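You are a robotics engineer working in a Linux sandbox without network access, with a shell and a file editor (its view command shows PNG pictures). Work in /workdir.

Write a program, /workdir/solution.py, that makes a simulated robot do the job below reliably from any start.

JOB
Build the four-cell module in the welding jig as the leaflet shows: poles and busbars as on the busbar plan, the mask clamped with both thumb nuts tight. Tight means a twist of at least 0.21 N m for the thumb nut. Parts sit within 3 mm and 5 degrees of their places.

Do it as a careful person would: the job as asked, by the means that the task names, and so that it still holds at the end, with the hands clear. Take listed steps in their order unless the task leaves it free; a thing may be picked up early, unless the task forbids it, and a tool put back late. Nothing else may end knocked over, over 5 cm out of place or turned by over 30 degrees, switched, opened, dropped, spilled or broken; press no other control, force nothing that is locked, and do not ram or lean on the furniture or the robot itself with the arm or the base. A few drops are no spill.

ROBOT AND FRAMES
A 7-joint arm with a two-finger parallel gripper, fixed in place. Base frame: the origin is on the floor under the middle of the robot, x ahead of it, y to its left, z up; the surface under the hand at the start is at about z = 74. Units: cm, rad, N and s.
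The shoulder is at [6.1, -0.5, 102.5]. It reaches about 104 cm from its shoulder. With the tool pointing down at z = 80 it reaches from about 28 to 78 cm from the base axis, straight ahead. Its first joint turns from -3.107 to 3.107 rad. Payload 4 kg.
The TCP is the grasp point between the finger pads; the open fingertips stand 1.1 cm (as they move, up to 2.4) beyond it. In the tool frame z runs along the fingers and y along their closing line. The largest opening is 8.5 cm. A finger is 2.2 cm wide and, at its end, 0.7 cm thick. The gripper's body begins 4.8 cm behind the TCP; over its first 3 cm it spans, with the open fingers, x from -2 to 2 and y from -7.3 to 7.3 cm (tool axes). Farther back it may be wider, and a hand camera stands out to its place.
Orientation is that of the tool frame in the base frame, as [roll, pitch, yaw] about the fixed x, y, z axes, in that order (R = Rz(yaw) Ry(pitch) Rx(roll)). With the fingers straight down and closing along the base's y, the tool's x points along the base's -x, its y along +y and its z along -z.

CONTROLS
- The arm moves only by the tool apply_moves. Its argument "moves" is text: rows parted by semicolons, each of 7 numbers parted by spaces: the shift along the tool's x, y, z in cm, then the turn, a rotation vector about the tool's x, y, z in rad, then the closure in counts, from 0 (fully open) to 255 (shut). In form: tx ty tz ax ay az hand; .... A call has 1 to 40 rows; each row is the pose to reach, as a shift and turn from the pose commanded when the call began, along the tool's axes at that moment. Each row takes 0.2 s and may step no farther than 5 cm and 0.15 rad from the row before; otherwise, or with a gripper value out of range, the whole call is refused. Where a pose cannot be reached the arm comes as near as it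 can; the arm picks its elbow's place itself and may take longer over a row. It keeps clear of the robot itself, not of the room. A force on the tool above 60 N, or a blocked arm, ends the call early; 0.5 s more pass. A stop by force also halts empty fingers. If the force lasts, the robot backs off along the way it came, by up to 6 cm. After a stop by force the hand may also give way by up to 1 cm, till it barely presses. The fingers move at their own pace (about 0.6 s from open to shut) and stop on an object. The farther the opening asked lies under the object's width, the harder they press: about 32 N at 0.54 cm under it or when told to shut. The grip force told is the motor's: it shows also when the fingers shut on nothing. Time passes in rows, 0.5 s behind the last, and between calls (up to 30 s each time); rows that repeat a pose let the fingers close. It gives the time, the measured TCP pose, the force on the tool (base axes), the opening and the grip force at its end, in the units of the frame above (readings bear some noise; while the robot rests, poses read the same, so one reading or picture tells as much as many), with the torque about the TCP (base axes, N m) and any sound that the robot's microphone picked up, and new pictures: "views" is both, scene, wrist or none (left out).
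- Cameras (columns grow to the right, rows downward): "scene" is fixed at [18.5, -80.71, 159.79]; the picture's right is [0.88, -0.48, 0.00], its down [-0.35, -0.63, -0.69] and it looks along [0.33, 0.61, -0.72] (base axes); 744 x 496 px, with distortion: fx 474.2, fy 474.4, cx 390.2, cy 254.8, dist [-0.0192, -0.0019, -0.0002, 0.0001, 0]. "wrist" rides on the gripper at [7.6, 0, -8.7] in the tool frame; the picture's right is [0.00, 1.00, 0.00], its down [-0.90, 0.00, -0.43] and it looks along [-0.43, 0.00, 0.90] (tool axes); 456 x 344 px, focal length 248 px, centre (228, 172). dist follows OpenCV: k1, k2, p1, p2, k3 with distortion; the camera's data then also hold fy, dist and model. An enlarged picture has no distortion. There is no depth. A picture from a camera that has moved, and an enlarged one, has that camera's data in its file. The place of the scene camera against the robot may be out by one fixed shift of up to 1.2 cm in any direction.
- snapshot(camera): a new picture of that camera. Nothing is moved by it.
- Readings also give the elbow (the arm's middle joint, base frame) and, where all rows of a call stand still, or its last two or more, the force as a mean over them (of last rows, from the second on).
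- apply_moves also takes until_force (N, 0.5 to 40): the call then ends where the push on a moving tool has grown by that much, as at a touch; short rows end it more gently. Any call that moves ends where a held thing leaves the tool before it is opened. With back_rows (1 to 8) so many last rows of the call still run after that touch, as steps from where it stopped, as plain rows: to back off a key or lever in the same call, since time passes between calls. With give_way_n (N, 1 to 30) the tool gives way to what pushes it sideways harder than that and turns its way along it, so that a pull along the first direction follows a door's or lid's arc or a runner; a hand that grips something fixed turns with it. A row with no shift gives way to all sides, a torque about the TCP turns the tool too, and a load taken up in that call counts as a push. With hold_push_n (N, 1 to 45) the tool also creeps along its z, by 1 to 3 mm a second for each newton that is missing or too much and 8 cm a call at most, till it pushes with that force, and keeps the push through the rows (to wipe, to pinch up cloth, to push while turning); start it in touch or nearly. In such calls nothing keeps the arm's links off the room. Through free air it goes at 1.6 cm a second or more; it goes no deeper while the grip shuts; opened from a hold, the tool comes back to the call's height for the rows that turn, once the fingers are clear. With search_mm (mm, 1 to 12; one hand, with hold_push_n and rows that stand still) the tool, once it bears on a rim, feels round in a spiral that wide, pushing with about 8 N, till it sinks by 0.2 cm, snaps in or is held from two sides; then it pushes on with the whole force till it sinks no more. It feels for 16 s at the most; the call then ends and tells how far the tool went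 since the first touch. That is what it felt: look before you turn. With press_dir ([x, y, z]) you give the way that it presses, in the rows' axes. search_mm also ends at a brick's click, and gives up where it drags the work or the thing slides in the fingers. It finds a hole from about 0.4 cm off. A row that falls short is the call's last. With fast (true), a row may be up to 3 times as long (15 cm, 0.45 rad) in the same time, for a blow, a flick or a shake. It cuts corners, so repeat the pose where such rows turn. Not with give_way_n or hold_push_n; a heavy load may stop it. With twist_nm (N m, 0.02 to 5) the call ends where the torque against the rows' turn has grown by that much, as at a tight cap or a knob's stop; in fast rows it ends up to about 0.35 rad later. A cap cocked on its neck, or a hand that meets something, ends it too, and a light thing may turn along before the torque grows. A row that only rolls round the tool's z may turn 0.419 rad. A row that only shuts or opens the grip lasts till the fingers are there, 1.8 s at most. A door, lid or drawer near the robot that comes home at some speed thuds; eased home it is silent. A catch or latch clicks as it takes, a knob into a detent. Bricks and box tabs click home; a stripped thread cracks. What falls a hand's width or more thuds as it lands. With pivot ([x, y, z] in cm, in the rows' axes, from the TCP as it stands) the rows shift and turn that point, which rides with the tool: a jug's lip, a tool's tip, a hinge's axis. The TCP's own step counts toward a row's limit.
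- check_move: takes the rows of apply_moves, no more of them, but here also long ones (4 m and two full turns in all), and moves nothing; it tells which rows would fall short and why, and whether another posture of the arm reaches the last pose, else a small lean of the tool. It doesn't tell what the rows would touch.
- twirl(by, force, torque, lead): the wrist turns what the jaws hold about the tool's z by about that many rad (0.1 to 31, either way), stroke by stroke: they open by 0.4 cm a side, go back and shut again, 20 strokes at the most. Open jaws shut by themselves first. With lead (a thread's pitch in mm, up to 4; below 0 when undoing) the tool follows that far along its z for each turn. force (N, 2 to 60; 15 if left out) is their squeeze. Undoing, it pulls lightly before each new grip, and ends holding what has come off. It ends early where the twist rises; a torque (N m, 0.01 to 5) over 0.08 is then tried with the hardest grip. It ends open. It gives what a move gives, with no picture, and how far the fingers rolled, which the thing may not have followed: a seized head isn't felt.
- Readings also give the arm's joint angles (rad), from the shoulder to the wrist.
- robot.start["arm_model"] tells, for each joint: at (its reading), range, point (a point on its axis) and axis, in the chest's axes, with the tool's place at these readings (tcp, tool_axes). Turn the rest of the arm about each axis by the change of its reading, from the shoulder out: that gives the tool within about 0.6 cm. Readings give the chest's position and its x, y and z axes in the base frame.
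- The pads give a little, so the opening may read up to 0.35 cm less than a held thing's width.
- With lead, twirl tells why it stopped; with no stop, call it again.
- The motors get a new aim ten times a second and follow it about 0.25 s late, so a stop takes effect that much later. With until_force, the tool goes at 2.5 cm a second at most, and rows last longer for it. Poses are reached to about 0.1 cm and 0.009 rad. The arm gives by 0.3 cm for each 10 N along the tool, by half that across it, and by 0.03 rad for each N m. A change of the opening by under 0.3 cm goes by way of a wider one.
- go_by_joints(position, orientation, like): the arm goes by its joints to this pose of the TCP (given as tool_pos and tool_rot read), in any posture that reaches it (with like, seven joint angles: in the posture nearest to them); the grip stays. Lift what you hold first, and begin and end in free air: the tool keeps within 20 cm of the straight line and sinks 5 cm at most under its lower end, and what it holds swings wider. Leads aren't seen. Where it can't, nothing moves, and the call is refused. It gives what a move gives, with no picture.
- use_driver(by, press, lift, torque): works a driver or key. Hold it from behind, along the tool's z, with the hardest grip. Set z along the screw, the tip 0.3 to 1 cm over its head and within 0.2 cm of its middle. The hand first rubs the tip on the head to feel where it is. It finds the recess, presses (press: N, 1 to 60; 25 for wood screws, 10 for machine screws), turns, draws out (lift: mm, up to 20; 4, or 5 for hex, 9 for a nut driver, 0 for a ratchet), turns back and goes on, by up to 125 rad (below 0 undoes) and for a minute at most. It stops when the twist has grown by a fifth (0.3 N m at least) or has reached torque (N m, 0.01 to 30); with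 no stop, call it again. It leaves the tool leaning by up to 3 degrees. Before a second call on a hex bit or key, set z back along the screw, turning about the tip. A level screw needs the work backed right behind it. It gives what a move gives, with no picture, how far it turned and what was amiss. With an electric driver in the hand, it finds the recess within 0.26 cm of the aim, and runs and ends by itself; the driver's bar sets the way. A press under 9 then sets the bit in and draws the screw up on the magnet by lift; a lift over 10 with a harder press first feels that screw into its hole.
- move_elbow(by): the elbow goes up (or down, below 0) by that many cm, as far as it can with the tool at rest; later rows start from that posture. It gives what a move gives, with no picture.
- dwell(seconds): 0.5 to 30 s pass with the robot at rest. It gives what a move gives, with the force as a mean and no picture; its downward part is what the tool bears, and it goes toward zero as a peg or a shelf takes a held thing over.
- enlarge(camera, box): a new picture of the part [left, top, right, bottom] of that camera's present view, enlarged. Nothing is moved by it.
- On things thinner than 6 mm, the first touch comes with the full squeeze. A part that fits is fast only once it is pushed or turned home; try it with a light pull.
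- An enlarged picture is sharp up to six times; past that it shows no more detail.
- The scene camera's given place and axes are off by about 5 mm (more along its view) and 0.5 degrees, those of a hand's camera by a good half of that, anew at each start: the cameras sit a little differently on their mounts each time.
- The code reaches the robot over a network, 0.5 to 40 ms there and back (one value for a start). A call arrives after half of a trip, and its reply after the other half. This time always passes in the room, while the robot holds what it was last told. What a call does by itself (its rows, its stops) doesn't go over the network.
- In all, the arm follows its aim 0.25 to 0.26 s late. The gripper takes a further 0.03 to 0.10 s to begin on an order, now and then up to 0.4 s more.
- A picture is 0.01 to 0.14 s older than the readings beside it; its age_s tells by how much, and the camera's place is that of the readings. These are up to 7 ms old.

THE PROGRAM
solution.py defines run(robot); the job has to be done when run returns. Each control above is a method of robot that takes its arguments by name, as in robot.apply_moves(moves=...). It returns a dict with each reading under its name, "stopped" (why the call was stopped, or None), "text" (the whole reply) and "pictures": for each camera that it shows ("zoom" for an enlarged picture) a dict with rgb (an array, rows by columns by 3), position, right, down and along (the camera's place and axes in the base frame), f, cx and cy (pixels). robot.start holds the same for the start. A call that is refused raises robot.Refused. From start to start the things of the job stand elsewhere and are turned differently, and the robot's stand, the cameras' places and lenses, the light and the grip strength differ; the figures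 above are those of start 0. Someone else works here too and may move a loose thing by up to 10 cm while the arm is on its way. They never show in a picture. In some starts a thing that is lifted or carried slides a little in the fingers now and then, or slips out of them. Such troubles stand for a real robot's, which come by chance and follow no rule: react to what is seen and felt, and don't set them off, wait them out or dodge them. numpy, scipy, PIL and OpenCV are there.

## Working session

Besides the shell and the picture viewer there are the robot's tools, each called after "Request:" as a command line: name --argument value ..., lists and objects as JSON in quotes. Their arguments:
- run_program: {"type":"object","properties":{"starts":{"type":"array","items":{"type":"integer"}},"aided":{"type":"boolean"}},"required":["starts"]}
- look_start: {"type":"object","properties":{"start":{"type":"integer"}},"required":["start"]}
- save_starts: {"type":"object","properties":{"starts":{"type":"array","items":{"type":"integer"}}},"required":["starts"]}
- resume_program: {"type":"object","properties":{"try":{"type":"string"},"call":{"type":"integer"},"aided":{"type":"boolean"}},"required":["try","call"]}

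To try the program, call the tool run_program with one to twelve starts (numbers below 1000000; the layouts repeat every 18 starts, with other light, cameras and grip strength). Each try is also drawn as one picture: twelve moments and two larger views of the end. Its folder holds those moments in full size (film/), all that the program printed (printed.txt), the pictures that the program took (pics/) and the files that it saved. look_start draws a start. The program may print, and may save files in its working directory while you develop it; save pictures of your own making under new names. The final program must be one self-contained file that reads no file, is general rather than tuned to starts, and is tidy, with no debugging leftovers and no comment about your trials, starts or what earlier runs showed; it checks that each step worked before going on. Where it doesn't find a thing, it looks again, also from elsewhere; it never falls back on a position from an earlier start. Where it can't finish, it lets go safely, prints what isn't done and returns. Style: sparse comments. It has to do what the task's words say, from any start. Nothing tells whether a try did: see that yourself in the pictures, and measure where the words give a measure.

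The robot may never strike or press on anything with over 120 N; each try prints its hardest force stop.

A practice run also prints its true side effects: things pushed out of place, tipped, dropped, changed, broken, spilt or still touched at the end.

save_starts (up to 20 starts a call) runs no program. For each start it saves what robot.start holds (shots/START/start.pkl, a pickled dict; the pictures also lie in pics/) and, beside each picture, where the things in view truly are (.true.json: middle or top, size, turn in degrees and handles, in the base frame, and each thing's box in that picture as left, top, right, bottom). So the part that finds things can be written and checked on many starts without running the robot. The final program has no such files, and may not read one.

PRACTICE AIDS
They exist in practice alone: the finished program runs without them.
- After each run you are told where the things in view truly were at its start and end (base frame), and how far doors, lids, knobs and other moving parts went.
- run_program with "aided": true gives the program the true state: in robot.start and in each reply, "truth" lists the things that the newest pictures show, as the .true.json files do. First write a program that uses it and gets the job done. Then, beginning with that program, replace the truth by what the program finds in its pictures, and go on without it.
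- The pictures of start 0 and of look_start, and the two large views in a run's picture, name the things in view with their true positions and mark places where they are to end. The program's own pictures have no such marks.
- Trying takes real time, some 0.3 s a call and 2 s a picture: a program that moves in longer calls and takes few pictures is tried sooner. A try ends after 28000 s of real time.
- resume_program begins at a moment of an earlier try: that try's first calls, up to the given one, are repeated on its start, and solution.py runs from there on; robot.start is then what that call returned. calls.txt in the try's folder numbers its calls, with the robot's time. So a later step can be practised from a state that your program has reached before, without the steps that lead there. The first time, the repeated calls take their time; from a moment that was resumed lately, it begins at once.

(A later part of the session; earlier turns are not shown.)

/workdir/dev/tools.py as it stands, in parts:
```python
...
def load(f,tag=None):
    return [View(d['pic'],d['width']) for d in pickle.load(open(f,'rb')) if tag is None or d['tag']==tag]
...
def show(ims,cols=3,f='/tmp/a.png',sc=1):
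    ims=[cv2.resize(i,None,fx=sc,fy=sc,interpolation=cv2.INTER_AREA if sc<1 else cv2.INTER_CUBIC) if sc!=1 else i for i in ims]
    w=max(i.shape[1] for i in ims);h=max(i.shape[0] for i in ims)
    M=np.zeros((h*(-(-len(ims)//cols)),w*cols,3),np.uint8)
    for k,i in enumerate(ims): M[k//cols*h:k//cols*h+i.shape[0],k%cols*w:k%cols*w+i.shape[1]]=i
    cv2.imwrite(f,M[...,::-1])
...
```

```bash
cd /workdir; cat dev/c_vision.py dev/d_shapes.py dev/tools.py dev/mont.py
```

```text
# ---------------------------------------------------------------- pictures and shapes

class View:
    """One wrist picture. `fix` is the camera's true pose against the one it reports."""

    fix = np.eye(4)

    def __init__(self, picture, opening):
        self.rgb = picture["rgb"]
        self.f = picture["f"]
        self.centre = np.array([picture["cx"], picture["cy"]]) - 0.5
        self.size = np.array(self.rgb.shape[1::-1])
        self.reported = pose(picture["position"], axes(picture["along"], np.array(picture["down"])))
        self.tool = self.reported @ inv(CAMERA_MOUNT)
        self.opening = opening
        self.cache = {}

    @property
    def pose(self):
        return self.reported @ View.fix

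    @property
    def eye(self):
        return self.pose[:3, 3]

    def project(self, points):
        local = apply(inv(self.pose), points)
        depth = np.maximum(local[..., 2], 1e-3)
        return local[..., :2] / depth[..., None] * self.f + self.centre, depth

    def rays(self, pixels):
        flat = (np.asarray(pixels, float) - self.centre) / self.f
        return unit(np.concatenate([flat, np.ones_like(flat[..., :1])], -1)) @ self.pose[:3, :3].T

    def on_level(self, pixels, height):
        rays = self.rays(pixels)
        return self.eye + rays * ((height - self.eye[2]) / np.minimum(rays[..., 2], -1e-3))[..., None]

    def inside(self, pixels, border=2):
        return np.all((pixels >= border) & (pixels <= self.size - 1 - border), axis=-1)

    def smooth(self):
        if "smooth" not in self.cache:
            self.cache["smooth"] = cv2.GaussianBlur(16 * np.sqrt(self.rgb.astype(np.float32) + 4), (0, 0), 0.7)
        return self.cache["smooth"]


def sample(image, pixels):
    """Bilinear values of an image at an array of pixel positions."""
    flat = pixels.reshape(-1, 2).astype(np.float32)
    padded = np.zeros((-(-max(len(flat), 1) // 256) * 256, 2), np.float32)
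    padded[:len(flat)] = flat
    values = cv2.remap(image, padded.reshape(-1, 256, 2), None, cv2.INTER_LINEAR, borderMode=cv2.BORDER_REPLICATE)
    return values.reshape((-1,) + image.shape[2:])[:len(flat)].reshape(pixels.shape[:-1] + image.shape[2:])


class Shape:
    """A thing's edges, its solid blocks and its coloured faces, in its own frame."""

    def __init__(self, name, step=0.4):
        self.name, self.step = name, step
        self.rows, self.blocks, self.spots = [], [], []

    def add(self, points, tangents, a, b, radius, weight, side=0):
        count = len(points)
        columns = [np.broadcast_to(v, (count, 3)) for v in (points, tangents, a, b)]
        self.rows.append(np.hstack(columns + [np.tile([radius, weight, side], (count, 1))]))

    def spread(self, p, q, margin):
        p, q = np.asarray(p, float), np.asarray(q, float)
        length = np.linalg.norm(q - p)
        count = max(1, int(length / self.step + 0.37))
        marks = margin + (np.arange(count) + 0.5) / count * (length - 2 * margin)
        return p + marks[:, None] * unit(q - p), unit(q - p)

    def line(self, p, q, a, b=None, radius=0.0, weight=1.0):
        """An edge between faces with normals a and b, or a painted line on face a."""
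        self.add(*self.spread(p, q, radius), a, a if b is None else b, radius, weight)

    def ring(self, centre, radius, normal=EZ, wall=0, count=12, weight=1.0):
        """A circle on a face: the rim of a boss (wall 1), of a hole (-1) or a painted one."""
        out = np.array([heading(2 * PI * (i + 0.5) / count) for i in range(count)])
        self.add(centre + radius * out, np.cross(EZ, out), normal, wall * out if wall else normal, 0, weight)

    def sides(self, p, q, radius, weight=1.0):
        """The two outlines of a round bar."""
        for side in (1, -1):
            self.add(*self.spread(p, q, 0), EZ, EZ, radius, weight, side)

    def block(self, low, high, round_=False):
        low, high = np.minimum(low, high), np.maximum(low, high)
        self.blocks.append(np.r_[(low + high) / 2, (high - low) / 2, round_])

    def box(self, low, high, radius=0.0, weight=1.0, bottom=True):
        self.block(low, high)
        corners = np.sort([low, high], axis=0)
        for k, i, j in itertools.product(range(3), (0, 1), (0, 1)):
            m, n = (k + 1) % 3, (k + 2) % 3
            p = corners[0].copy()
            p[m], p[n] = corners[i, m], corners[j, n]
            q = p.copy()
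            q[k] = corners[1, k]
            a, b = np.eye(3)[m] * (2 * i - 1), np.eye(3)[n] * (2 * j - 1)
            if bottom or min(a[2], b[2]) > -1:
                self.line(p, q, a, b, radius, weight)

    def rod(self, x, y, low, high, radius, weight=1.0, cap=1.0):
        self.block([x - radius, y - radius, low], [x + radius, y + radius, high], True)
        if weight:
            self.sides([x, y, low], [x, y, high], radius, weight)
        if cap:
            self.ring(np.array([x, y, high]), radius, EZ, 1, weight=cap)

    def paint(self, colour, low, high, normal, step=0.6):
        ranges = [a + (np.arange(n) + 0.5) / n * (b - a)
                  for a, b in zip(low, high) for n in [max(1, round(abs(b - a) / step))]]
        points = np.array(list(itertools.product(*ranges)))
        self.spots.append(np.hstack([points, np.tile(np.r_[normal, colour], (len(points), 1))]))

    def done(self):
        self.rows = np.vstack(self.rows) if self.rows else np.zeros((0, 15))
        self.spots = np.vstack(self.spots) if self.spots else np.zeros((0, 7))
        self.blocks = np.array(self.blocks)
        self.low = (self.blocks[:, :3] - self.blocks[:, 3:6]).min(0)
        self.high = (self.blocks[:, :3] + self.blocks[:, 3:6]).max(0)
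        self.middle = (self.low + self.high) / 2
        self.radius = np.linalg.norm(self.high - self.low) / 2
        return self


class Body:
    """A shape at a pose: in the base frame, or in the tool frame while it is held."""

    def __init__(self, shape, T, held=False):
        self.shape, self.T, self.held = shape, T, held
        self.score = 0.0

    def seen_from(self, view):
        return view.tool @ self.T if self.held else self.T

    @property
    def middle(self):
        return apply(self.T, self.shape.middle)


def blocked(points, eye, shape, T, grow):
    """Which points the shape hides from the eye."""
    back = inv(T)
    start, end = apply(back, points), apply(back, eye)
    hidden = np.zeros(len(points), bool)
    way = end - start
    share = np.clip(np.sum((shape.middle - start) * way, 1) / np.sum(way * way, 1), 0, 1)
    near = np.linalg.norm(start + share[:, None] * way - shape.middle, axis=1) < shape.radius + abs(grow) * 2
    if not near.any():
        return hidden
    way = way[near]
    skip = (0.04 + 2.5 * max(grow, 0)) / np.linalg.norm(way, axis=1)[:, None]
    way = np.where(np.abs(way) < 1e-9, 1e-9, way)[:, None]
    start = start[near, None] - shape.blocks[:, :3]
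    half = np.maximum(shape.blocks[:, 3:6] + grow, 1e-3)
    a, b = (-half - start) / way, (half - start) / way
    enter, leave = np.minimum(a, b).max(2), np.maximum(a, b).min(2)
    rods = shape.blocks[:, 6] > 0
    if rods.any():
        s, w = start[:, rods, :2], way[..., :2]
        ww = np.sum(w * w, 2)
        mid = -np.sum(s * w, 2) / ww
        spare = mid ** 2 - (np.sum(s * s, 2) - half[rods, 0] ** 2) / ww
        chord = np.where(spare > 0, np.sqrt(np.abs(spare)), -1)
        enter[:, rods] = np.maximum(enter[:, rods], mid - chord)
        leave[:, rods] = np.minimum(leave[:, rods], mid + chord)
    hidden[near] = np.any(np.minimum(leave, 1) > np.maximum(enter, skip), axis=1)
    return hidden


def in_sight(points, view, others, own=None):
    """Which points lie in the picture and are hidden neither by the hand nor by the other bodies."""
    pixels, depth = view.project(points)
    clear = view.inside(pixels) & (depth > 2)
    screens = [(hand_shape(view.opening), view.tool, 0.05)]
    screens += [(body.shape, body.seen_from(view), -0.02 if body is own else 0.04) for body in others]
    for shape, T, grow in screens:
        if clear.any():
            clear[clear] = ~blocked(points[clear], view.eye, shape, T, grow)
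    return clear


def outline(shape, T, eye):
    """The shape's edge points as seen from the eye, in its own frame: points, tangents and weights."""
    rows = shape.rows
    points, tangents, a, b = rows[:, 0:3], rows[:, 3:6], rows[:, 6:9], rows[:, 9:12]
    radius, weight, side = rows[:, 12:13], rows[:, 13], rows[:, 14:15]
    sight = unit(apply(inv(T), eye) - points)
    front_a, front_b = np.sum(a * sight, 1), np.sum(b * sight, 1)
    across = np.cross(tangents, sight)
    slant = np.linalg.norm(across, axis=1)
    across = unit(across)
    painted = np.sum(a * b, 1) > 0.99
    crease = (front_a > 0) & (front_b > 0) & ~painted
    out = np.where(crease[:, None], unit(a + b), across * np.sign(np.sum(across * (a + b), 1))[:, None])
    moved = np.where(side != 0, points + radius * side * across, points + radius * (out - a - b))
    shows = (side[:, 0] != 0) | (np.maximum(front_a, front_b) > 0.15)
    return moved, tangents, weight * shows * (slant > 0.2) * np.where(crease, 0.3, 1.0)


class Edges:
    """The steps in a picture that lie near a body's predicted edges."""

    def __init__(self, body, view, scene, reach):
        self.body, self.view = body, view
        T = body.seen_from(view)
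        points, tangents, weight = outline(body.shape, T, view.eye)
        keep = weight > 0
        keep[keep] = in_sight(apply(T, points[keep]), view, [b for b in scene if b is not body] + [body], body)
        self.index = np.flatnonzero(keep)
        self.points, self.weight = points[keep], weight[keep]
        self.count = len(self.points)
        if not self.count:
            return
        pixels, depth = view.project(apply(T, self.points))
        along = unit(view.project(apply(T, self.points + 0.01 * tangents[keep]))[0] - pixels)
        self.pixels, self.normal, self.scale = pixels, along[:, ::-1] * [1, -1], depth / view.f
        span = int(np.clip(reach / self.scale.min(), 2, 45)) + 2
        offsets = np.arange(-span, span + 1.0)
        grid = pixels[:, None] + offsets[:, None] * self.normal[:, None]
        profile = sum(sample(view.smooth(), grid + s * along[:, None]) for s in (-1.5, 0, 1.5)) / 3
        slope = np.linalg.norm(profile[:, 2:] - profile[:, :-2], axis=2) / 2
        left, mid, right = slope[:, :-2], slope[:, 1:-1], slope[:, 2:]
        place = offsets[2:-2] + 0.5 * (left - right) / np.minimum(left - 2 * mid + right, -1e-6)
        peak = (mid > left) & (mid >= right) & (mid > 2.0) & view.inside(grid[:, 2:-2], 1)
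        peak &= np.abs(place) <= np.maximum(reach / self.scale, 2)[:, None]
        strength = np.where(peak, mid, 0)
        best = np.argsort(-strength, axis=1)[:, :4]
        self.strength, self.place = (np.take_along_axis(v, best, 1) for v in (strength, place))
        self.trust = np.sqrt(self.strength / (self.strength[:, :1] + 1e-6)) * np.minimum(self.strength / 6, 1)

    def misses(self, tolerance):
        """World points, their distances (cm) from the likeliest steps, and how far these count."""
        world = apply(self.body.seen_from(self.view), self.points)
        moved = np.sum((self.view.project(world)[0] - self.pixels) * self.normal, 1)
        miss = (moved[:, None] - self.place) * self.scale[:, None]
        width = np.maximum(tolerance, 0.6 * self.scale)[:, None]
        liking = self.trust / (1 + (miss / width) ** 2)
        pick = np.argmax(liking, 1)[:, None]
        miss, liking = (np.take_along_axis(v, pick, 1)[:, 0] for v in (miss, liking))
        return world, miss, liking

    def pull(self, world):
        """Change of the miss for a shift of each world point."""
        camera = self.view.pose
        local = apply(inv(camera), world)
        tilt = -np.sum(self.normal * local[:, :2], 1) / local[:, 2]
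        return np.column_stack([self.normal, tilt]) @ camera[:3, :3].T


FREE = np.array([2.0, 2.0, 2.0, 0.5, 0.5, 0.5])
LEVEL = np.array([2.0, 2.0, 0.05, 0.001, 0.001, 0.5])
MOUNT = np.array([0.3, 0.3, 0.3, 0.006, 0.006, 0.006])


def offset(T, origin, about):
    return np.r_[apply(T, about) - apply(origin, about), rotvec(T[:3, :3] @ origin[:3, :3].T)]


def fit(bodies, views, scene=(), reaches=(0.5, 0.25, 0.12), slack=FREE, anchors=None, calibrate=False):
    """Moves the bodies (and, to calibrate, the camera) till their edges lie on those in the pictures.

    `slack` is how far each of a pose's six numbers may be expected to lie from the anchor pose.
    Each body's score becomes the share of its edges that were found.
    """
    anchors = anchors or [body.T.copy() for body in bodies]
    size = 6 * len(bodies) + 6
    stiffness = np.r_[np.tile(slack, len(bodies)), MOUNT if calibrate else np.full(6, 1e-7)] ** -2.0
    found = []
    for reach in reaches:
        found = [(i, Edges(body, view, scene, reach)) for i, body in enumerate(bodies) for view in views]
        found = [(i, edges) for i, edges in found if edges.count]
        for tolerance in reach * np.array([0.7, 0.45, 0.3, 0.25]):
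            drift = [offset(body.T, anchor, body.shape.middle) for body, anchor in zip(bodies, anchors)]
            drift.append(offset(View.fix, np.eye(4), np.zeros(3)) * calibrate)
            H, g = np.diag(stiffness), stiffness * np.concatenate(drift)
            for i, edges in found:
                world, miss, liking = edges.misses(tolerance)
                pull, body, view = edges.pull(world), bodies[i], edges.view
                frame = view.tool[:3, :3] if body.held else np.eye(3)
                lever = world - apply(body.seen_from(view), body.shape.middle)
                J = np.zeros((edges.count, size))
                J[:, 6 * i:6 * i + 6] = np.hstack([pull @ frame, np.cross(lever, pull) @ frame])
                frame = view.reported[:3, :3]
                J[:, -6:] = -np.hstack([pull @ frame, np.cross(world - view.eye, pull) @ frame])
                weight = edges.weight * liking ** 2 / (0.06 ** 2 + edges.scale ** 2)
                H += J.T @ (J * weight[:, None])
                g += J.T @ (weight * miss)
            step = -np.linalg.solve(H, g).reshape(-1, 6)
            for body, change in zip(bodies, step):
                body.T = shifted(turned(body.T, change[3:], body.middle), change[:3])
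            if calibrate:
                View.fix = pose(View.fix[:3, 3] + step[-1, :3], rot(step[-1, 3:]) @ View.fix[:3, :3])
    for i, body in enumerate(bodies):
        mine = [edges for j, edges in found if j == i]
        body.evidence = sum(edges.weight.sum() for edges in mine)
        body.score = sum(edges.weight @ edges.misses(0.06)[2] for edges in mine) / (body.evidence + 3)
    return found


def hand_shape(opening, known={}):
    key = round(opening, 1)
    if key not in known:
        shape = Shape("hand")
        tip, y = tip_reach(key), key / 2
        for s in (1, -1):
            shape.block([-1.1, s * y, tip - 3.8], [1.1, s * (y + 0.8), tip])
            shape.block([-1.6, s * (y + 0.2), tip - 7], [1.6, s * (y + 3.0), tip - 3.3])
        shape.block([-2, -7.3, -7.8], [2, 7.3, -4.8])
        known[key] = shape.done()
    return known[key]

import sys,pickle,importlib.util,glob
import numpy as np,cv2
np.set_printoptions(suppress=True,precision=3,linewidth=170)
src=''.join(open(f).read() for f in sorted(glob.glob('/workdir/dev/[a-w]_*.py')))
open('/tmp/lib_all.py','w').write(src)
sys.path.insert(0,'/tmp')
from lib_all import *
import lib_all
def load(f,tag=None):
    return [View(d['pic'],d['width']) for d in pickle.load(open(f,'rb')) if tag is None or d['tag']==tag]
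def ortho(v,c,w,h,res=0.03,u=-EY,up=EX,grid=1.0):
    # picture: right=u, up=up, centred at c
    a=(np.arange(int(w/res))+.5)*res-w/2; b=h/2-(np.arange(int(h/res))+.5)*res
    P=np.array(c,float)+a[None,:,None]*u+b[:,None,None]*up
    px,_=v.project(P); im=sample(v.rgb,px).copy(); im[~v.inside(px,0)]=0
    if grid:
        for k in np.arange(-int(w/2/grid),int(w/2/grid)+1):
            x=int((k*grid+w/2)/res); cv2.line(im,(x,0),(x,8 if k%5 else 16),(255,255,0),1)
        for k in np.arange(-int(h/2/grid),int(h/2/grid)+1):
            y=int((h/2-k*grid)/res); cv2.line(im,(0,y),(8 if k%5 else 16,y),(255,255,0),1)
    return im
def show(ims,cols=3,f='/tmp/a.png',sc=1):
    ims=[cv2.resize(i,None,fx=sc,fy=sc,interpolation=cv2.INTER_AREA if sc<1 else cv2.INTER_CUBIC) if sc!=1 else i for i in ims]
    w=max(i.shape[1] for i in ims);h=max(i.shape[0] for i in ims)
    M=np.zeros((h*(-(-len(ims)//cols)),w*cols,3),np.uint8)
    for k,i in enumerate(ims): M[k//cols*h:k//cols*h+i.shape[0],k%cols*w:k%cols*w+i.shape[1]]=i
    cv2.imwrite(f,M[...,::-1])
def draw(v,bodies,scene=(),sc=2,crop=None):
    im=cv2.resize(v.rgb,None,fx=sc,fy=sc,interpolation=cv2.INTER_CUBIC)
    for b in bodies:
        e=Edges(b,v,list(scene)+[x for x in bodies if x not in scene],0.12)
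        if not e.count: continue
        _,m,l=e.misses(0.06)
        for p,n,k in zip(e.pixels,e.normal,l):
            t=np.array([n[1],-n[0]])*1.5; c=(p+.5)*sc-.5
            cv2.line(im,tuple(((c-t)*16).astype(int)),tuple(((c+t)*16).astype(int)),(0,255,0) if k>.4 else (255,0,255),1,cv2.LINE_AA,4)
    return im
def fit_dims(make,P,free,body,views,scene=(),reaches=(0.4,0.25,0.15,0.1,0.1),slack=LEVEL,others=(),calibrate=False):
    P=dict(P); anchor=body.T.copy()
    for reach in reaches:
        body.shape=make(**P)
        if calibrate: fit([body]+list(others),views,scene,(reach,),slack,calibrate=True)
        E=[e for e in (Edges(body,v,scene,reach) for v in views) if e.count]
        D=[]
        for e in E:
            T=body.seen_from(e.view); base=outline(body.shape,T,e.view.eye)[0]
            D.append(np.stack([(outline(make(**{**P,k:P[k]+1e-5}),T,e.view.eye)[0]-base)[e.index]/1e-5 for k in free],2) if len(E)<4 else None) if len(E)<4 else None
        if len(E)>=4:
            sh=[make(**{**P,k:P[k]+1e-5}) for k in free]; D=[]
            for e in E:
                T=body.seen_from(e.view); base=outline(body.shape,T,e.view.eye)[0]
                D.append(np.stack([(outline(s,T,e.view.eye)[0]-base)[e.index]/1e-5 for s in sh],2))
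        for tol in reach*np.array([.7,.45,.3,.25,.25]):
            st=np.r_[slack**-2.,np.full(len(free),4.)]; H=np.diag(st); g=st*np.r_[offset(body.T,anchor,body.shape.middle),np.zeros(len(free))]
            ms=[]
            for e,d in zip(E,D):
                w,m,l=e.misses(tol); pull=e.pull(w); T=body.seen_from(e.view)
                fr=e.view.tool[:3,:3] if body.held else np.eye(3)
                J=np.hstack([pull@fr,np.cross(w-apply(T,body.shape.middle),pull)@fr,np.einsum('ni,nik->nk',pull@T[:3,:3],d)])
                W=e.weight*l**2/(.06**2+e.scale**2); H+=J.T@(J*W[:,None]); g+=J.T@(W*m); ms+=list(m[l>.3])
            s=-np.linalg.solve(H,g)
            body.T=shifted(turned(body.T,s[3:6],body.middle),s[:3])
            for k,x in zip(free,s[6:]): P[k]+=x
            for e,d in zip(E,D): e.points=e.points+d@s[6:]
    body.shape=make(**P); sd=np.sqrt(np.diag(np.linalg.inv(H)))[6:]
    print(', '.join(f'{k}={P[k]:.3f}({x:.3f})' for k,x in zip(free,sd)),'| rms %.3f n %d/%d'%(np.sqrt(np.mean(np.square(ms))),len(ms),sum(e.count for e in E)),body.T[:3,3],np.degrees(rotvec(body.T[:3,:3])))
    return P
import sys
from PIL import Image, ImageDraw
out=sys.argv[1]; cols=int(sys.argv[2]); sc=float(sys.argv[3]); fs=sys.argv[4:]
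ims=[Image.open(f).convert('RGB') for f in fs]
w=max(i.width for i in ims); h=max(i.height for i in ims)
w=int(w*sc);h=int(h*sc)
M=Image.new('RGB',(w*cols,h*((len(ims)+cols-1)//cols)))
for k,i in enumerate(ims):
    i=i.resize((int(i.width*sc),int(i.height*sc)),Image.LANCZOS)
    ImageDraw.Draw(i).text((2,2),'/'.join(fs[k].split('/')[-3::2]),fill=(255,0,255))
    M.paste(i,((k%cols)*w,(k//cols)*h))
M.save(out)
```

```bash
cd /workdir; cat dev/x_data.py dev/x_data3.py; ls runs; ls runs/011_start0; cat shots/0/pics/*.true.json | head -150
```

```text
import pickle
def view_pose(arm,t,dist,az,el):
    along=-(heading(az)*np.cos(el)+EZ*np.sin(el))   # camera stands on side az
    right=np.cross(along,-heading(az)*np.sin(el)+EZ*np.cos(el))*-1
    C=pose(np.array(t)-along*dist,axes(along,np.cross(along,right)))
    return C@inv(CAMERA_MOUNT)
def goto(arm,T,zsafe=100):
    A=arm.aim
    path=[]
    if A[2,3]<zsafe:
        A=shifted(A,EZ*(zsafe-A[2,3])); path.append(A)
    B=shifted(T,EZ*max(0,zsafe-T[2,3]))
    path+=arm.arc(A,B,arm.present_spin(),arm.spin(B))+[T]
    ok=arm.follow(path)
    if not ok: print('not ok',arm.reply['text'])
def run(robot):
    arm=Arm(robot); out=[]
    print(arm.shoulder,arm.upper,arm.fore,arm.hand,arm.spin(arm.aim),arm.reply['joint angles'])
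    def shot(tag,t,size):
        C=arm.measured()@CAMERA_MOUNT; d=apply(inv(C),t); u=d[:2]/d[2]*248.1+[228,172]; h=max(38,size/d[2]*124)
        box=[int(u[0]-h),int(u[1]-h*.754),int(u[0]+h),int(u[1]+h*.754)]
        box=[max(0,box[0]),max(0,box[1]),min(456,box[2]),min(344,box[3])]
        r=robot.enlarge(camera='wrist',box=box)
        out.append(dict(tag=tag,pic=r['pictures']['zoom'],tool=arm.measured(),width=arm.width))
    def views(tag,t,dist,azels,shots):
        for az,el in azels:
            T=view_pose(arm,t,dist,az,el)
            if not arm.reaches(T): print('skip',tag,az,el); continue
            goto(arm,T,98); arm.rest()
            print(tag,az,el,round(arm.spin(T),2),arm.reply['joint angles'][6])
            for tt,size in shots: shot(tag,np.array(tt,float),size)
    J=np.array([59.5,-6.5,77])
    views('jig',J,32,[(2.6,1.0),(2.6,1.5),(1.6,1.1),(1.57,1.5),(0.7,1.3),(0,1.25),(0,1.55),(-.7,1.3),(-1.57,1.5),(-1.6,1.1),(-2.6,1.0)],
          [(J,34),(J+[0,6,0],14),(J+[0,-6,0],14)])
    views('cell',[47,-6.4,84],22,[(2.2,1.5),(2.2,1.0),(.6,1.0),(-1,1.1),(-2.5,.9)],[([47,-6.4,82],16),([47,-6.4,85.5],8)])
    views('bus',[51,-29,76],22,[(2.6,1.5),(2.7,.9),(1.57,1.0),(0,1.2),(0,1.57),(-1.57,.9)],[([48.5,-29,76],7),([53.5,-29,76],7)])
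    views('tray',[56,-36.5,76],30,[(2.6,1.5),(2.7,.9),(0,1.5),(-1.57,1.0),(1.57,1.1)],[([56,-36.5,76],40),([59.5,-36.5,76],20)])
    views('mask',[72.6,-14.2,76],28,[(2.8,1.3),(2.8,.8),(-2,1.1),(2,1.2)],[([72.6,-14.2,75],28),([73.5,-22,75],12)])
    views('nut',[43.5,-18,75],22,[(2.6,1.5),(0,1.2),(-1.57,.9)],[([43.5,-18,75],12)])
    views('rack',[58,26,77],36,[(2.8,1.5),(2.8,1.0),(1.57,1.2),(-1.57,1.1),(0,1.5)],[([58,26,77],42),([64.5,19,80],18)])
    views('plate',[76.7,25.6,84],26,[(2.8,1.2),(-2.2,1.0),(2.2,.9)],[([76.7,25.6,82],18),([76.7,25.6,85.5],9)])
    goto(arm,pose([40,-50,100],axes(-EZ,EX)))
    for w in (8.5,6.2,5.4,4,2.7,1.8,0.3):
        arm.set_opening(w); r=robot.snapshot(camera='wrist')
        out.append(dict(tag='fingers',pic=r['pictures']['wrist'],tool=arm.measured(),width=arm.width))
        r=robot.enlarge(camera='scene',box=[280,200,560,440])
    pickle.dump(out,open('data.pkl','wb'))
def run(robot):
    import time; t0=time.time()
    arm=Arm(robot); out=[dict(tag='start',pic=robot.start['pictures']['wrist'],tool=arm.measured(),width=arm.width)]
    truth=list(robot.start.get('truth',[]))
    passes=[[(a,PI/2) for a in (1.05,.6,.15,-.3,-.75)],[(a,-PI/2) for a in (-1.15,-.7,-.25,.2,.65)]]
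    if arm.present_spin()<0: passes=[passes[1],passes[0]]
    for az,spin in passes[0]+passes[1]:
        T=arm.with_spin(arm.shoulder*[1,1,0]+46*heading(az)+113*EZ,-EZ,spin)
        goto(arm,T); r=robot.snapshot(camera='wrist'); out.append(dict(tag='survey',pic=r['pictures']['wrist'],tool=arm.measured(),width=arm.width,truth=r.get('truth')))
    allt=[t for d in out[1:] for t in (d['truth'] or [])]+truth
    pickle.dump(out,open('data.pkl','wb'))
    print(t0%10000,time.time()%10000)
002_start0
003_start0
004_start0
006_start0
007_start0
008_start0
009_start0
010_start0
011_start0
011_start1
011_start10
011_start6
012_start11
012_start12
012_start13
012_start14
012_start16
012_start2
012_start3
012_start4
012_start5
012_start7
012_start8
012_start9
013_start15
013_start17
calls.txt
data.pkl
film
film.png
pics
printed.txt
solution.py
{"time_s": 0.0, "things": [{"name": "flat cell", "centre": [41.8, 20.8, 80.0], "size": [2.7, 5.4, 12.0], "yaw": 146.0, "tilt": 0, "foot_top_z": [74.0, 86.0], "box": [281, 167, 301, 213]}, {"name": "flat cell", "centre": [69.7, 3.5, 80.0], "size": [2.7, 5.4, 12.0], "yaw": -121.0, "tilt": 0, "foot_top_z": [74.0, 86.0], "box": [403, 175, 425, 214]}, {"name": "flat cell", "centre": [56.7, 43.2, 80.0], "size": [2.7, 5.4, 12.0], "yaw": -114.0, "tilt": 0, "foot_top_z": [74.0, 86.0], "box": [301, 117, 323, 153]}, {"name": "flat cell", "centre": [47.0, -6.4, 80.0], "size": [2.7, 5.4, 12.0], "yaw": 125.0, "tilt": 0, "foot_top_z": [74.0, 86.0], "box": [340, 223, 364, 272]}, {"name": "end plate", "centre": [76.7, 25.6, 80.0], "size": [2.4, 6.2, 12.0], "yaw": -41.0, "tilt": 0, "foot_top_z": [74.0, 86.0], "box": [390, 124, 403, 168]}, {"name": "end plate", "centre": [78.7, 14.0, 80.0], "size": [2.4, 6.2, 12.0], "yaw": 51.0, "tilt": 0, "foot_top_z": [74.0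, 86.0], "box": [411, 145, 435, 183]}, {"name": "separator", "centre": [64.5, 22.7, 79.7], "size": [0.3, 6.2, 9.8], "yaw": -90.0, "tilt": 2, "foot_top_z": [74.8, 84.6], "box": [353, 150, 359, 179]}, {"name": "separator", "centre": [64.5, 18.9, 79.7], "size": [0.3, 6.2, 9.8], "yaw": -90.0, "tilt": 2, "foot_top_z": [74.8, 84.6], "box": [359, 152, 380, 164]}, {"name": "separator", "centre": [64.5, 15.1, 79.7], "size": [0.3, 6.2, 9.8], "yaw": -90.0, "tilt": 2, "foot_top_z": [74.8, 84.6], "box": [366, 159, 387, 194]}, {"name": "insulating cover", "centre": [59.5, -36.5, 76.0], "size": [16.8, 5.4, 0.4], "yaw": -90.0, "tilt": 0, "foot_top_z": [75.8, 76.2], "box": [436, 296, 502, 365]}, {"name": "link busbar", "centre": [53.5, -29.0, 76.4], "size": [4.7, 1.8, 1.2], "yaw": -90.0, "tilt": 0, "foot_top_z": [75.8, 76.9], "box": [416, 305, 434, 324]}, {"name": "link busbar", "centre": [53.6, -36.3, 76.4], "size": [4.7, 1.8, 1.2], "yaw": -99.0, "tilt": 0, "foot_top_z": [75.8, 76.9], "box": [435, 330, 452, 350]}, {"name": "link busbar", "centre": [53.5, -44.0, 76.4], "size": [4.7, 1.8, 1.2], "yaw": -90.0, "tilt": 0, "foot_top_z": [75.8, 76.9], "box": [454, 357, 474, 379]}, {"name": "red end busbar", "centre": [48.5, -29.0, 76.4], "size": [4.2, 1.8, 1.2], "yaw": -90.0, "tilt": 0, "foot_top_z": [75.8, 76.9], "box": [396, 315, 413, 332]}, {"name": "black end busbar", "centre": [48.5, -36.5, 76.4], "size": [4.2, 1.8, 1.2], "yaw": -90.0, "tilt": 0, "foot_top_z": [75.8, 76.9], "box": [414, 341, 431, 360]}, {"name": "welding mask", "centre": [72.6, -14.2, 74.9], "size": [24.4, 5.4, 1.9], "yaw": -84.0, "tilt": 0, "foot_top_z": [74.0, 75.9], "box": [421, 212, 501, 280]}]}{"time_s": 0.0, "things": [{"name": "flat cell", "centre": [41.8, 20.8, 80.0], "size": [2.7, 5.4, 12.0], "yaw": 146.0, "tilt":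 0, "foot_top_z": [74.0, 86.0], "box": [425, 63, 456, 99]}, {"name": "flat cell", "centre": [69.7, 3.5, 80.0], "size": [2.7, 5.4, 12.0], "yaw": -121.0, "tilt": 0, "foot_top_z": [74.0, 86.0], "box": [297, 219, 324, 272]}, {"name": "flat cell", "centre": [56.7, 43.2, 80.0], "size": [2.7, 5.4, 12.0], "yaw": -114.0, "tilt": 0, "foot_top_z": [74.0, 86.0]}, {"name": "flat cell", "centre": [47.0, -6.4, 80.0], "size": [2.7, 5.4, 12.0], "yaw": 125.0, "tilt": 0, "foot_top_z": [74.0, 86.0], "box": [256, 95, 301, 151]}, {"name": "end plate", "centre": [76.7, 25.6, 80.0], "size": [2.4, 6.2, 12.0], "yaw": -41.0, "tilt": 0, "foot_top_z": [74.0, 86.0], "box": [395, 239, 450, 290]}, {"name": "end plate", "centre": [78.7, 14.0, 80.0], "size": [2.4, 6.2, 12.0], "yaw": 51.0, "tilt": 0, "foot_top_z": [74.0, 86.0]}, {"name": "separator", "centre": [64.5, 22.7, 79.7], "size": [0.3, 6.2, 9.8], "yaw": -90.0, "tilt": 2, "foot_top_z": [74.8, 84.6], "box": [415, 189, 456, 249]}, {"name": "separator", "centre": [64.5, 18.9, 79.7], "size": [0.3, 6.2, 9.8], "yaw": -90.0, "tilt": 2, "foot_top_z": [74.8, 84.6], "box": [396, 189, 434, 249]}, {"name": "separator", "centre": [64.5, 15.1, 79.7], "size": [0.3, 6.2, 9.8], "yaw": -90.0, "tilt": 2, "foot_top_z": [74.8, 84.6], "box": [369, 189, 410, 249]}, {"name": "insulating cover", "centre": [59.5, -36.5, 76.0], "size": [16.8, 5.4, 0.4], "yaw": -90.0, "tilt": 0, "foot_top_z": [75.8, 76.2], "box": [54, 168, 152, 195]}, {"name": "link busbar", "centre": [53.5, -29.0, 76.4], "size": [4.7, 1.8, 1.2], "yaw": -90.0, "tilt": 0, "foot_top_z": [75.8, 76.9], "box": [126, 147, 154, 159]}, {"name": "link busbar", "centre": [53.6, -36.3, 76.4], "size": [4.7, 1.8, 1.2], "yaw": -99.0, "tilt": 0, "foot_top_z": [75.8, 76.9], "box": [84, 145, 112, 159]}, {"name": "link busbar",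 "centre": [53.5, -44.0, 76.4], "size": [4.7, 1.8, 1.2], "yaw": -90.0, "tilt": 0, "foot_top_z": [75.8, 76.9], "box": [39, 147, 69, 159]}, {"name": "red end busbar", "centre": [48.5, -29.0, 76.4], "size": [4.2, 1.8, 1.2], "yaw": -90.0, "tilt": 0, "foot_top_z": [75.8, 76.9], "box": [122, 118, 149, 131]}, {"name": "black end busbar", "centre": [48.5, -36.5, 76.4], "size": [4.2, 1.8, 1.2], "yaw": -90.0, "tilt": 0, "foot_top_z": [75.8, 76.9], "box": [76, 118, 105, 131]}, {"name": "welding mask", "centre": [72.6, -14.2, 74.9], "size": [24.4, 5.4, 1.9], "yaw": -84.0, "tilt": 0, "foot_top_z": [74.0, 75.9], "box": [165, 220, 284, 251]}]}
```

View /workdir/start0/pics/000_scene.png

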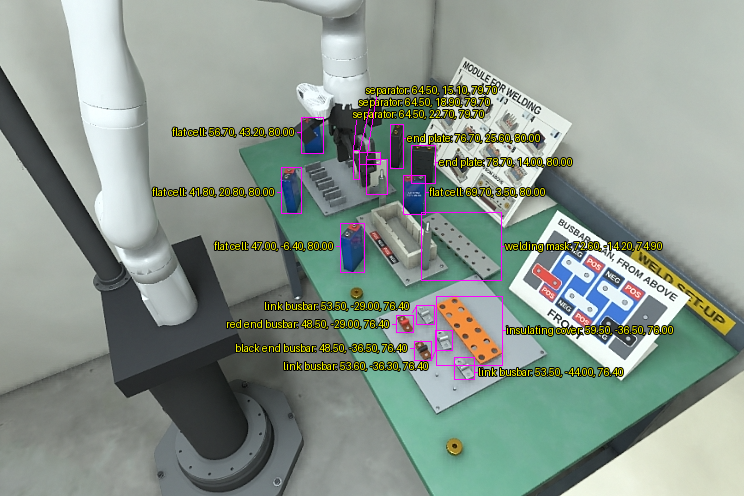

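```bash
cd /workdir/dev; cat > /tmp/t.py <<'E'
import sys; sys.path.insert(0,'/workdir/dev')
from tools import *
vs=load('/workdir/runs/012_start3/data.pkl')
show([v.rgb for v in vs]+[vs[0].rgb*0],4,sc=1)
d=pickle.load(open('/workdir/runs/012_start3/data.pkl','rb'))
print(d[3]['truth'][:3]); print(d[3]['pic'].keys())
E
python /tmp/t.py
```

```text
[{'name': 'flat cell', 'centre': [44.0, -10.2, 80.0], 'size': [2.7, 5.4, 12.0], 'yaw': -138.0, 'tilt': 0, 'foot_top_z': [74.0, 86.0]}, {'name': 'flat cell', 'centre': [54.9, 23.7, 80.8], 'size': [2.7, 5.4, 12.0], 'yaw': 153.0, 'tilt': 0, 'foot_top_z': [74.8, 86.8]}, {'name': 'flat cell', 'centre': [72.7, -8.2, 80.0], 'size': [2.7, 5.4, 12.0], 'yaw': 82.0, 'tilt': 0, 'foot_top_z': [74.0, 86.0]}]
dict_keys(['position', 'right', 'down', 'along', 'f', 'cx', 'cy', 'age_s', 'rgb'])
```

View /tmp/a.png

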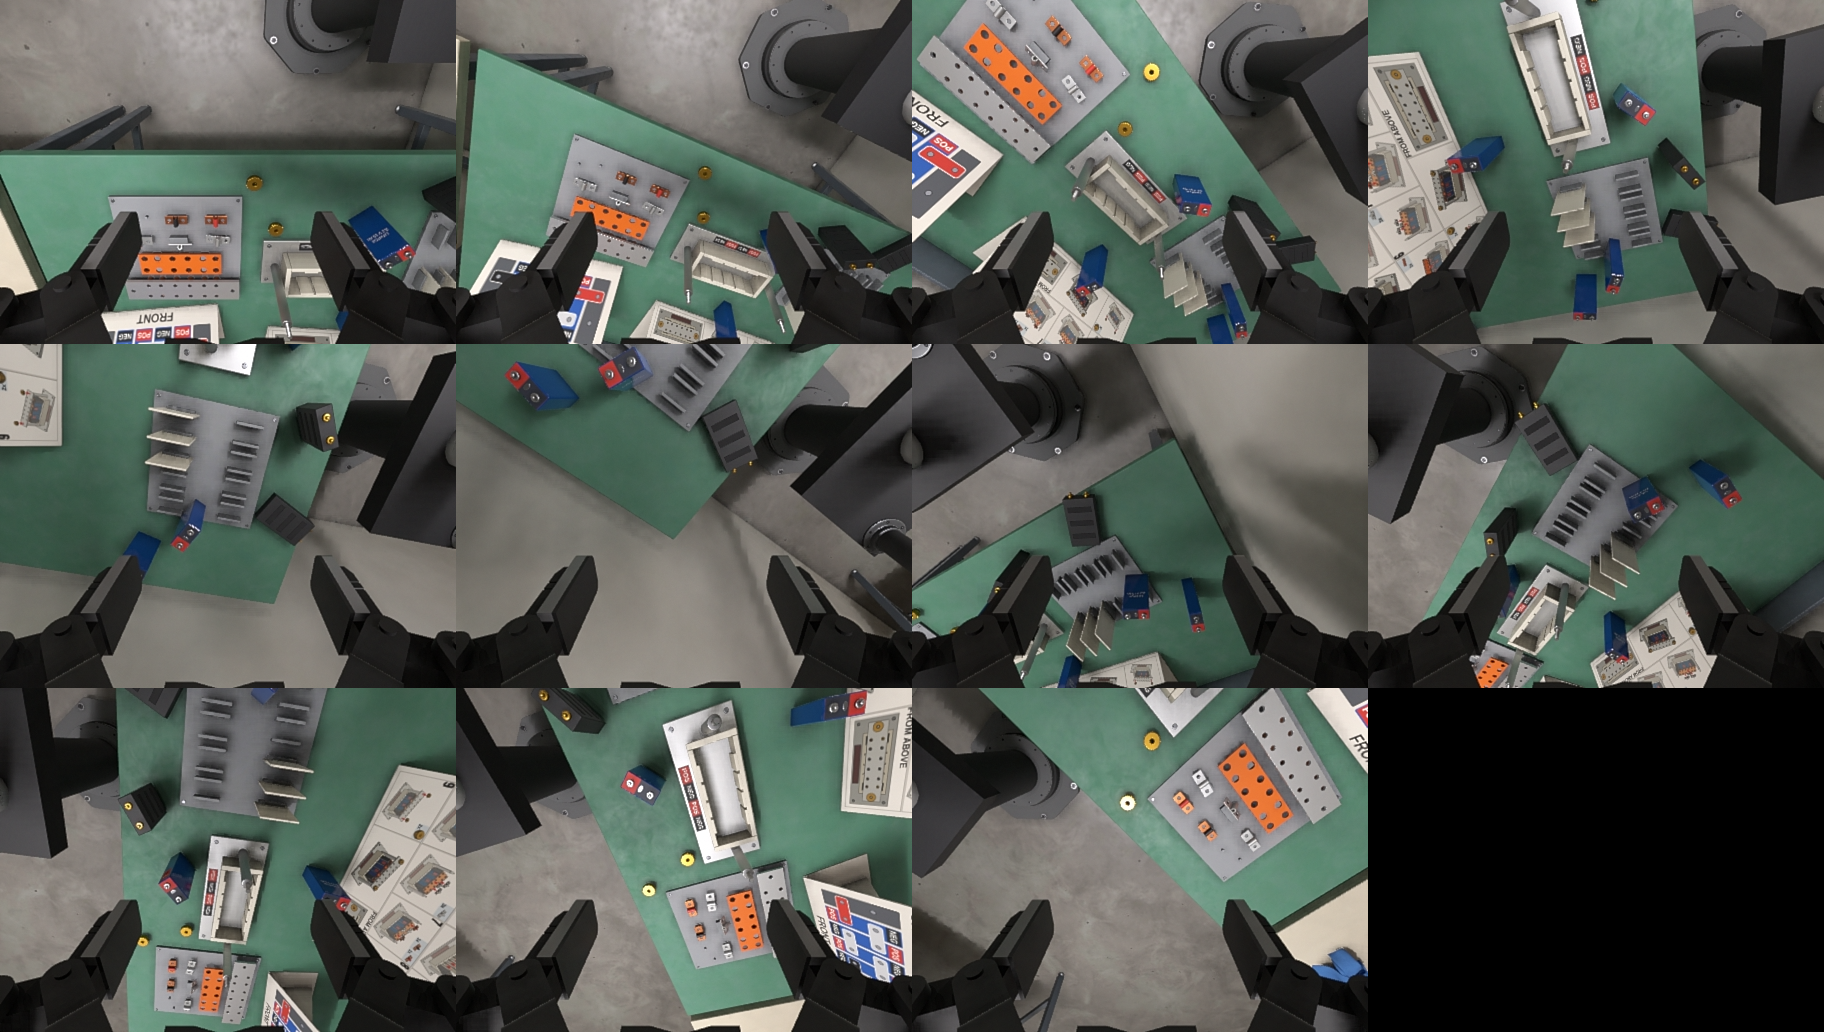

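```bash
cd /workdir/dev; cat > truth.py <<'E'
import pickle,glob,json,numpy as np
def datafile(k): return glob.glob(f'/workdir/runs/01[123]_start{k}/data.pkl')[0]
def truth(k):
    d=pickle.load(open(datafile(k),'rb')); seen={}
    for e in d[1:]:
        for t in e['truth'] or []: seen[(t['name'],tuple(np.round(t['centre'],0)))]=t
    for f in glob.glob(f'/workdir/shots/{k}/pics/*.true.json'):
        for t in json.load(open(f))['things']: seen.setdefault((t['name'],tuple(np.round(t['centre'],0))),t)
    return sorted(seen.values(),key=lambda t:t['name'])
if __name__=='__main__':
    ab={'flat cell':'C','end plate':'E','separator':'S','insulating cover':'cov','link busbar':'L','red end busbar':'R','black end busbar':'B','welding mask':'M'}
    T={}
    for k in range(18):
        T[k]=truth(k)
        print(k,' '.join('%s(%.0f,%.0f,%.1f y%d%s)'%(ab.get(t['name'],t['name']),*t['centre'],t['yaw'],' t%d'%t['tilt'] if t['tilt'] else '') for t in T[k]))
    pickle.dump(T,open('truth.pkl','wb'))
E
python truth.py; cat ../runs/012_start3/printed.txt | head -40
```

```text
0 B(48,-36,76.4 y-90) E(77,26,80.0 y-41) E(79,14,80.0 y51) C(42,21,80.0 y146) C(70,4,80.0 y-121) C(57,43,80.0 y-114) C(47,-6,80.0 y125) cov(60,-36,76.0 y-90) L(54,-29,76.4 y-90) L(54,-36,76.4 y-99) L(54,-44,76.4 y-90) R(48,-29,76.4 y-90) S(64,23,79.7 y-90 t2) S(64,19,79.7 y-90 t2) S(64,15,79.7 y-90 t2) M(73,-14,74.9 y-84)
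1 B(48,-42,76.4 y-90) E(62,37,80.0 y-137) E(79,15,80.0 y-5) C(44,-6,80.0 y-13) C(41,24,80.0 y162) C(75,-3,80.0 y39) C(56,9,80.8 y-17) cov(60,-42,76.0 y-90) L(52,-34,75.8 y-90 t34) L(54,-42,76.4 y-90) L(54,-49,76.4 y-90) R(48,-34,76.4 y-90) S(64,18,79.7 y-90 t2) S(64,14,79.7 y-90 t2) S(64,10,79.7 y-90 t2) thumb nut(41,-54,74.8 y-11) M(72,-41,75.6 y72 t8)
2 B(34,-36,76.4 y-90) E(28,14,80.0 y-15) E(30,4,80.0 y63) C(62,30,80.0 y27) C(62,14,80.0 y111) C(27,22,80.0 y115) C(28,31,80.0 y136) cov(44,-36,76.0 y-90) L(38,-29,76.4 y-94) L(38,-36,76.4 y-90) L(39,-44,76.4 y-92) R(34,-29,76.4 y-90) S(50,23,79.7 y-90 t2) S(50,19,79.7 y-90 t2) S(50,15,79.7 y-90 t2) M(33,-13,74.9 y119)
3 B(44,-46,76.4 y-90) E(38,3,80.0 y31) E(36,22,75.2 y-100 t90) C(44,-10,80.0 y-138) C(55,24,80.8 y153) C(73,-8,80.0 y82) C(64,33,80.0 y74) cov(54,-46,76.0 y-90) L(48,-39,76.4 y-97) L(50,-46,75.9 y-90 t51) L(48,-54,76.4 y-90) R(44,-39,76.4 y-90) S(60,13,79.7 y-90 t2) S(60,9,79.7 y-90 t2) S(60,5,79.7 y-90 t2) M(62,-46,75.7 y-90)
4 B(38,-46,76.4 y-90) E(63,21,80.0 y110) E(32,-16,80.0 y173) C(46,34,75.3 y69 t90) C(37,-1,80.0 y39) C(65,11,80.0 y146) C(60,-22,80.0 y91) cov(50,-46,76.0 y-90) L(44,-39,76.4 y-90) L(44,-47,76.4 y-94) L(44,-54,76.4 y-90) R(38,-39,76.4 y-90) S(54,13,79.7 y-90 t2) S(54,9,79.7 y-90 t2) S(54,5,79.7 y-90 t2) M(59,-41,75.7 y-82)
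5 B(44,-42,76.4 y-90) E(76,24,80.0 y-48) E(59,38,80.0 y169) C(40,38,75.3 y79 t90) C(69,8,80.0 y-61) C(40,3,80.0 y149) C(43,-13,80.0 y106) cov(54,-42,76.0 y-90) L(48,-34,76.4 y-90) L(48,-42,76.4 y-90) L(48,-49,76.4 y-90) R(44,-34,76.4 y-90) S(60,18,79.7 y-90 t2) S(60,14,79.7 y-90 t2) S(60,10,79.7 y-90 t2) M(67,-44,75.5 y-93 t14)
6 B(42,-35,75.4 y-94) E(62,44,75.2 y-8 t90) E(70,31,80.0 y-146) C(38,32,80.0 y84) C(37,27,80.0 y-78) C(51,42,75.3 y56 t90) C(43,-4,80.0 y0) cov(54,-36,76.0 y-90) L(46,-29,75.7 y-99 t90) L(48,-36,76.4 y-90) L(49,-44,76.4 y-90) R(44,-29,76.4 y-90) S(60,23,79.7 y-90 t2) S(60,19,79.7 y-90 t2) S(60,15,79.7 y-90 t2) M(70,-14,74.9 y100)
7 B(44,-36,76.4 y-90) E(72,9,80.0 y-48) E(62,45,80.0 y-126) C(38,22,80.0 y-175) C(45,-3,80.0 y177) C(40,-3,80.0 y176) C(38,41,80.0 y39) cov(54,-36,76.0 y-90) L(48,-29,76.4 y-90) L(48,-36,76.4 y-90) L(48,-44,76.4 y-90) R(44,-29,76.4 y-90) S(60,23,79.7 y-90 t2) S(60,19,79.7 y-90 t2) S(60,15,79.7 y-90 t2) M(64,-29,75.7 y102)
8 B(48,-32,76.4 y-90) E(76,20,80.0 y-159) E(45,26,80.5 y106 t11) C(57,24,80.8 y-8) C(48,-6,80.0 y112) C(42,33,80.0 y43) C(46,4,80.0 y24) cov(60,-32,76.0 y-90) L(54,-24,76.4 y-90) L(54,-32,76.4 y-90) L(54,-39,76.4 y-90) R(48,-24,76.4 y-90) S(64,28,79.7 y-90 t2) S(64,24,79.7 y-90 t2) S(64,20,79.7 y-90 t2) M(72,-32,75.5 y99 t14)
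9 B(44,-36,76.4 y-90) E(37,7,80.0 y124) E(67,4,80.0 y-123) C(44,1,80.0 y81) C(40,35,80.0 y-163) C(38,-17,80.0 y-166) C(56,40,80.0 y-31) cov(54,-36,76.0 y-90) L(48,-29,76.4 y-90) L(48,-36,76.4 y-90) L(48,-44,76.4 y-90) R(44,-29,76.4 y-90) S(60,23,79.7 y-90 t2) S(60,19,79.7 y-90 t2) S(60,15,79.7 y-90 t2) M(69,-25,75.4 y-109 t6)
10 B(46,-36,75.7 y-96 t90) E(77,16,80.0 y-52) E(41,1,80.0 y3) C(73,4,80.0 y105) C(51,6,76.1 y4 t94) C(74,-3,80.0 y-58) C(48,-8,80.0 y126) cov(60,-36,76.0 y-90) L(51,-30,75.7 y-91 t90) L(54,-36,76.4 y-94) L(54,-44,76.4 y-90) R(48,-29,76.4 y-90) S(64,23,79.7 y-90 t2) S(64,19,79.7 y-90 t2) S(64,15,79.7 y-90 t2) M(73,-36,75.5 y113 t7)
11 B(48,-36,76.4 y-85) E(48,41,80.0 y-90) E(40,22,80.0 y18) C(76,11,80.0 y0) C(42,8,80.0 y165) C(59,44,80.0 y-62) C(57,23,80.8 y177) cov(60,-36,76.0 y-90) L(54,-29,76.4 y-90) L(54,-36,76.4 y-90) L(54,-44,76.4 y-87) R(48,-29,76.4 y-90) S(64,23,79.7 y-90 t2) S(64,19,79.7 y-90 t2) S(64,15,79.7 y-90 t2) M(74,-27,74.9 y91)
12 B(38,-32,76.4 y-90) E(50,40,80.8 y128) E(37,45,80.0 y-92) C(30,34,76.7 y76 t90) C(35,7,80.0 y166) C(63,13,80.0 y18) C(65,-7,80.0 y-155) cov(50,-32,76.0 y-90) L(42,-25,75.4 y-89) L(44,-32,76.4 y-90) L(44,-39,76.4 y-90) R(37,-24,75.9 y-90 t49) S(54,28,79.7 y-90 t2) S(54,24,79.7 y-90 t2) S(54,20,79.7 y-90 t2) M(57,-32,75.7 y-90)
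13 B(44,-46,76.4 y-90) E(71,6,80.0 y94) E(53,13,80.8 y180) C(41,-18,80.0 y15) C(71,-5,80.0 y-177) C(60,33,80.0 y-104) C(35,3,75.3 y-64 t90) cov(56,-47,76.0 y-83) L(48,-39,76.4 y-82) L(48,-46,76.4 y-90) L(48,-54,76.4 y-90) R(44,-39,76.4 y-90) S(60,13,79.7 y-90 t2) S(60,9,79.7 y-90 t2) S(60,5,79.7 y-90 t2) M(35,-41,74.9 y-94)
14 B(34,-32,76.4 y-90) E(25,12,80.0 y79) E(54,38,80.8 y-16) C(40,10,77.9 y179 t90) C(27,27,80.0 y154) C(44,48,76.7 y-9 t90) C(59,22,80.0 y-49) cov(44,-32,76.0 y-90) L(38,-24,76.4 y-90) L(38,-32,76.4 y-90) L(38,-39,76.4 y-85) R(34,-24,76.4 y-90) S(50,28,79.7 y-90 t2) S(50,24,79.7 y-90 t2) S(50,20,79.7 y-90 t2) M(38,-53,74.9 y178)
15 B(44,-42,76.4 y-90) E(71,-7,80.0 y77) E(40,23,80.0 y-162) C(43,1,80.0 y-125) C(52,36,80.0 y-141) C(52,28,80.8 y151) C(70,5,80.0 y148) cov(54,-42,76.0 y-90) L(48,-34,76.4 y-90) L(49,-41,76.4 y-88) L(48,-49,76.4 y-90) R(44,-34,76.4 y-90) S(60,18,79.7 y-90 t2) S(60,14,79.7 y-90 t2) S(60,10,79.7 y-90 t2) M(68,-51,75.4 y82 t13)
16 B(46,-32,75.4 y-91) E(67,14,80.0 y67) E(43,47,75.2 y-40 t90) C(77,35,75.3 y-156 t90) C(48,5,80.0 y103) C(47,13,80.0 y172) C(73,-2,80.0 y-115) cov(59,-31,76.0 y-89) L(53,-24,76.4 y-100) L(54,-32,76.4 y-90) L(54,-39,76.4 y-93) R(47,-25,75.8 y-78 t40) S(64,28,79.7 y-90 t2) S(64,24,79.7 y-90 t2) S(64,20,79.7 y-90 t2) M(67,-32,75.7 y-90)
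17 B(34,-46,76.4 y-90) E(62,17,80.0 y5) E(25,10,80.0 y59) C(61,-15,80.0 y-126) C(62,27,80.0 y-152) C(31,-13,80.0 y123) C(60,7,80.0 y-64) cov(44,-46,76.0 y-90) L(38,-39,76.4 y-96) L(38,-46,76.4 y-90) L(38,-54,76.4 y-90) R(32,-39,75.9 y-90 t47) S(50,13,79.7 y-90 t2) S(50,9,79.7 y-90 t2) S(50,5,79.7 y-90 t2) M(57,-41,75.6 y-66 t7)
554.855058670044 585.7784581184387
```

```bash
ls -lat /tmp/*.py | head -20; grep -l "def jig" /tmp/*.py; cd /workdir/dev; cat > /tmp/t.py <<'E'
import sys; sys.path.insert(0,'/workdir/dev')
from tools import *
vs=load('data0.pkl','jig'); print(len(vs),vs[0].rgb.shape)
b=load('data0.pkl','bus'); m=load('data0.pkl','mask'); n=load('data0.pkl','nut'); p=load('data0.pkl','plate')
show([vs[1].rgb,vs[3].rgb,vs[16].rgb,b[2].rgb,b[5].rgb,m[3].rgb,n[2].rgb,p[0].rgb,load('data0.pkl','cell')[2].rgb],3,sc=560/vs[0].rgb.shape[1])
print(pickle.load(open('fix0.pkl','rb')))
E
python /tmp/t.py
```

```text
-rw-r--r-- 1 agent agent 23363 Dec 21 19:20 /tmp/lib_all.py
-rw-r--r-- 1 agent agent   272 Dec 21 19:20 /tmp/t.py
33 (344, 456, 3)
[[ 1.     0.003  0.001 -0.192]
 [-0.003  1.     0.008 -0.192]
 [-0.001 -0.008  1.    -0.354]
 [ 0.     0.     0.     1.   ]]
```

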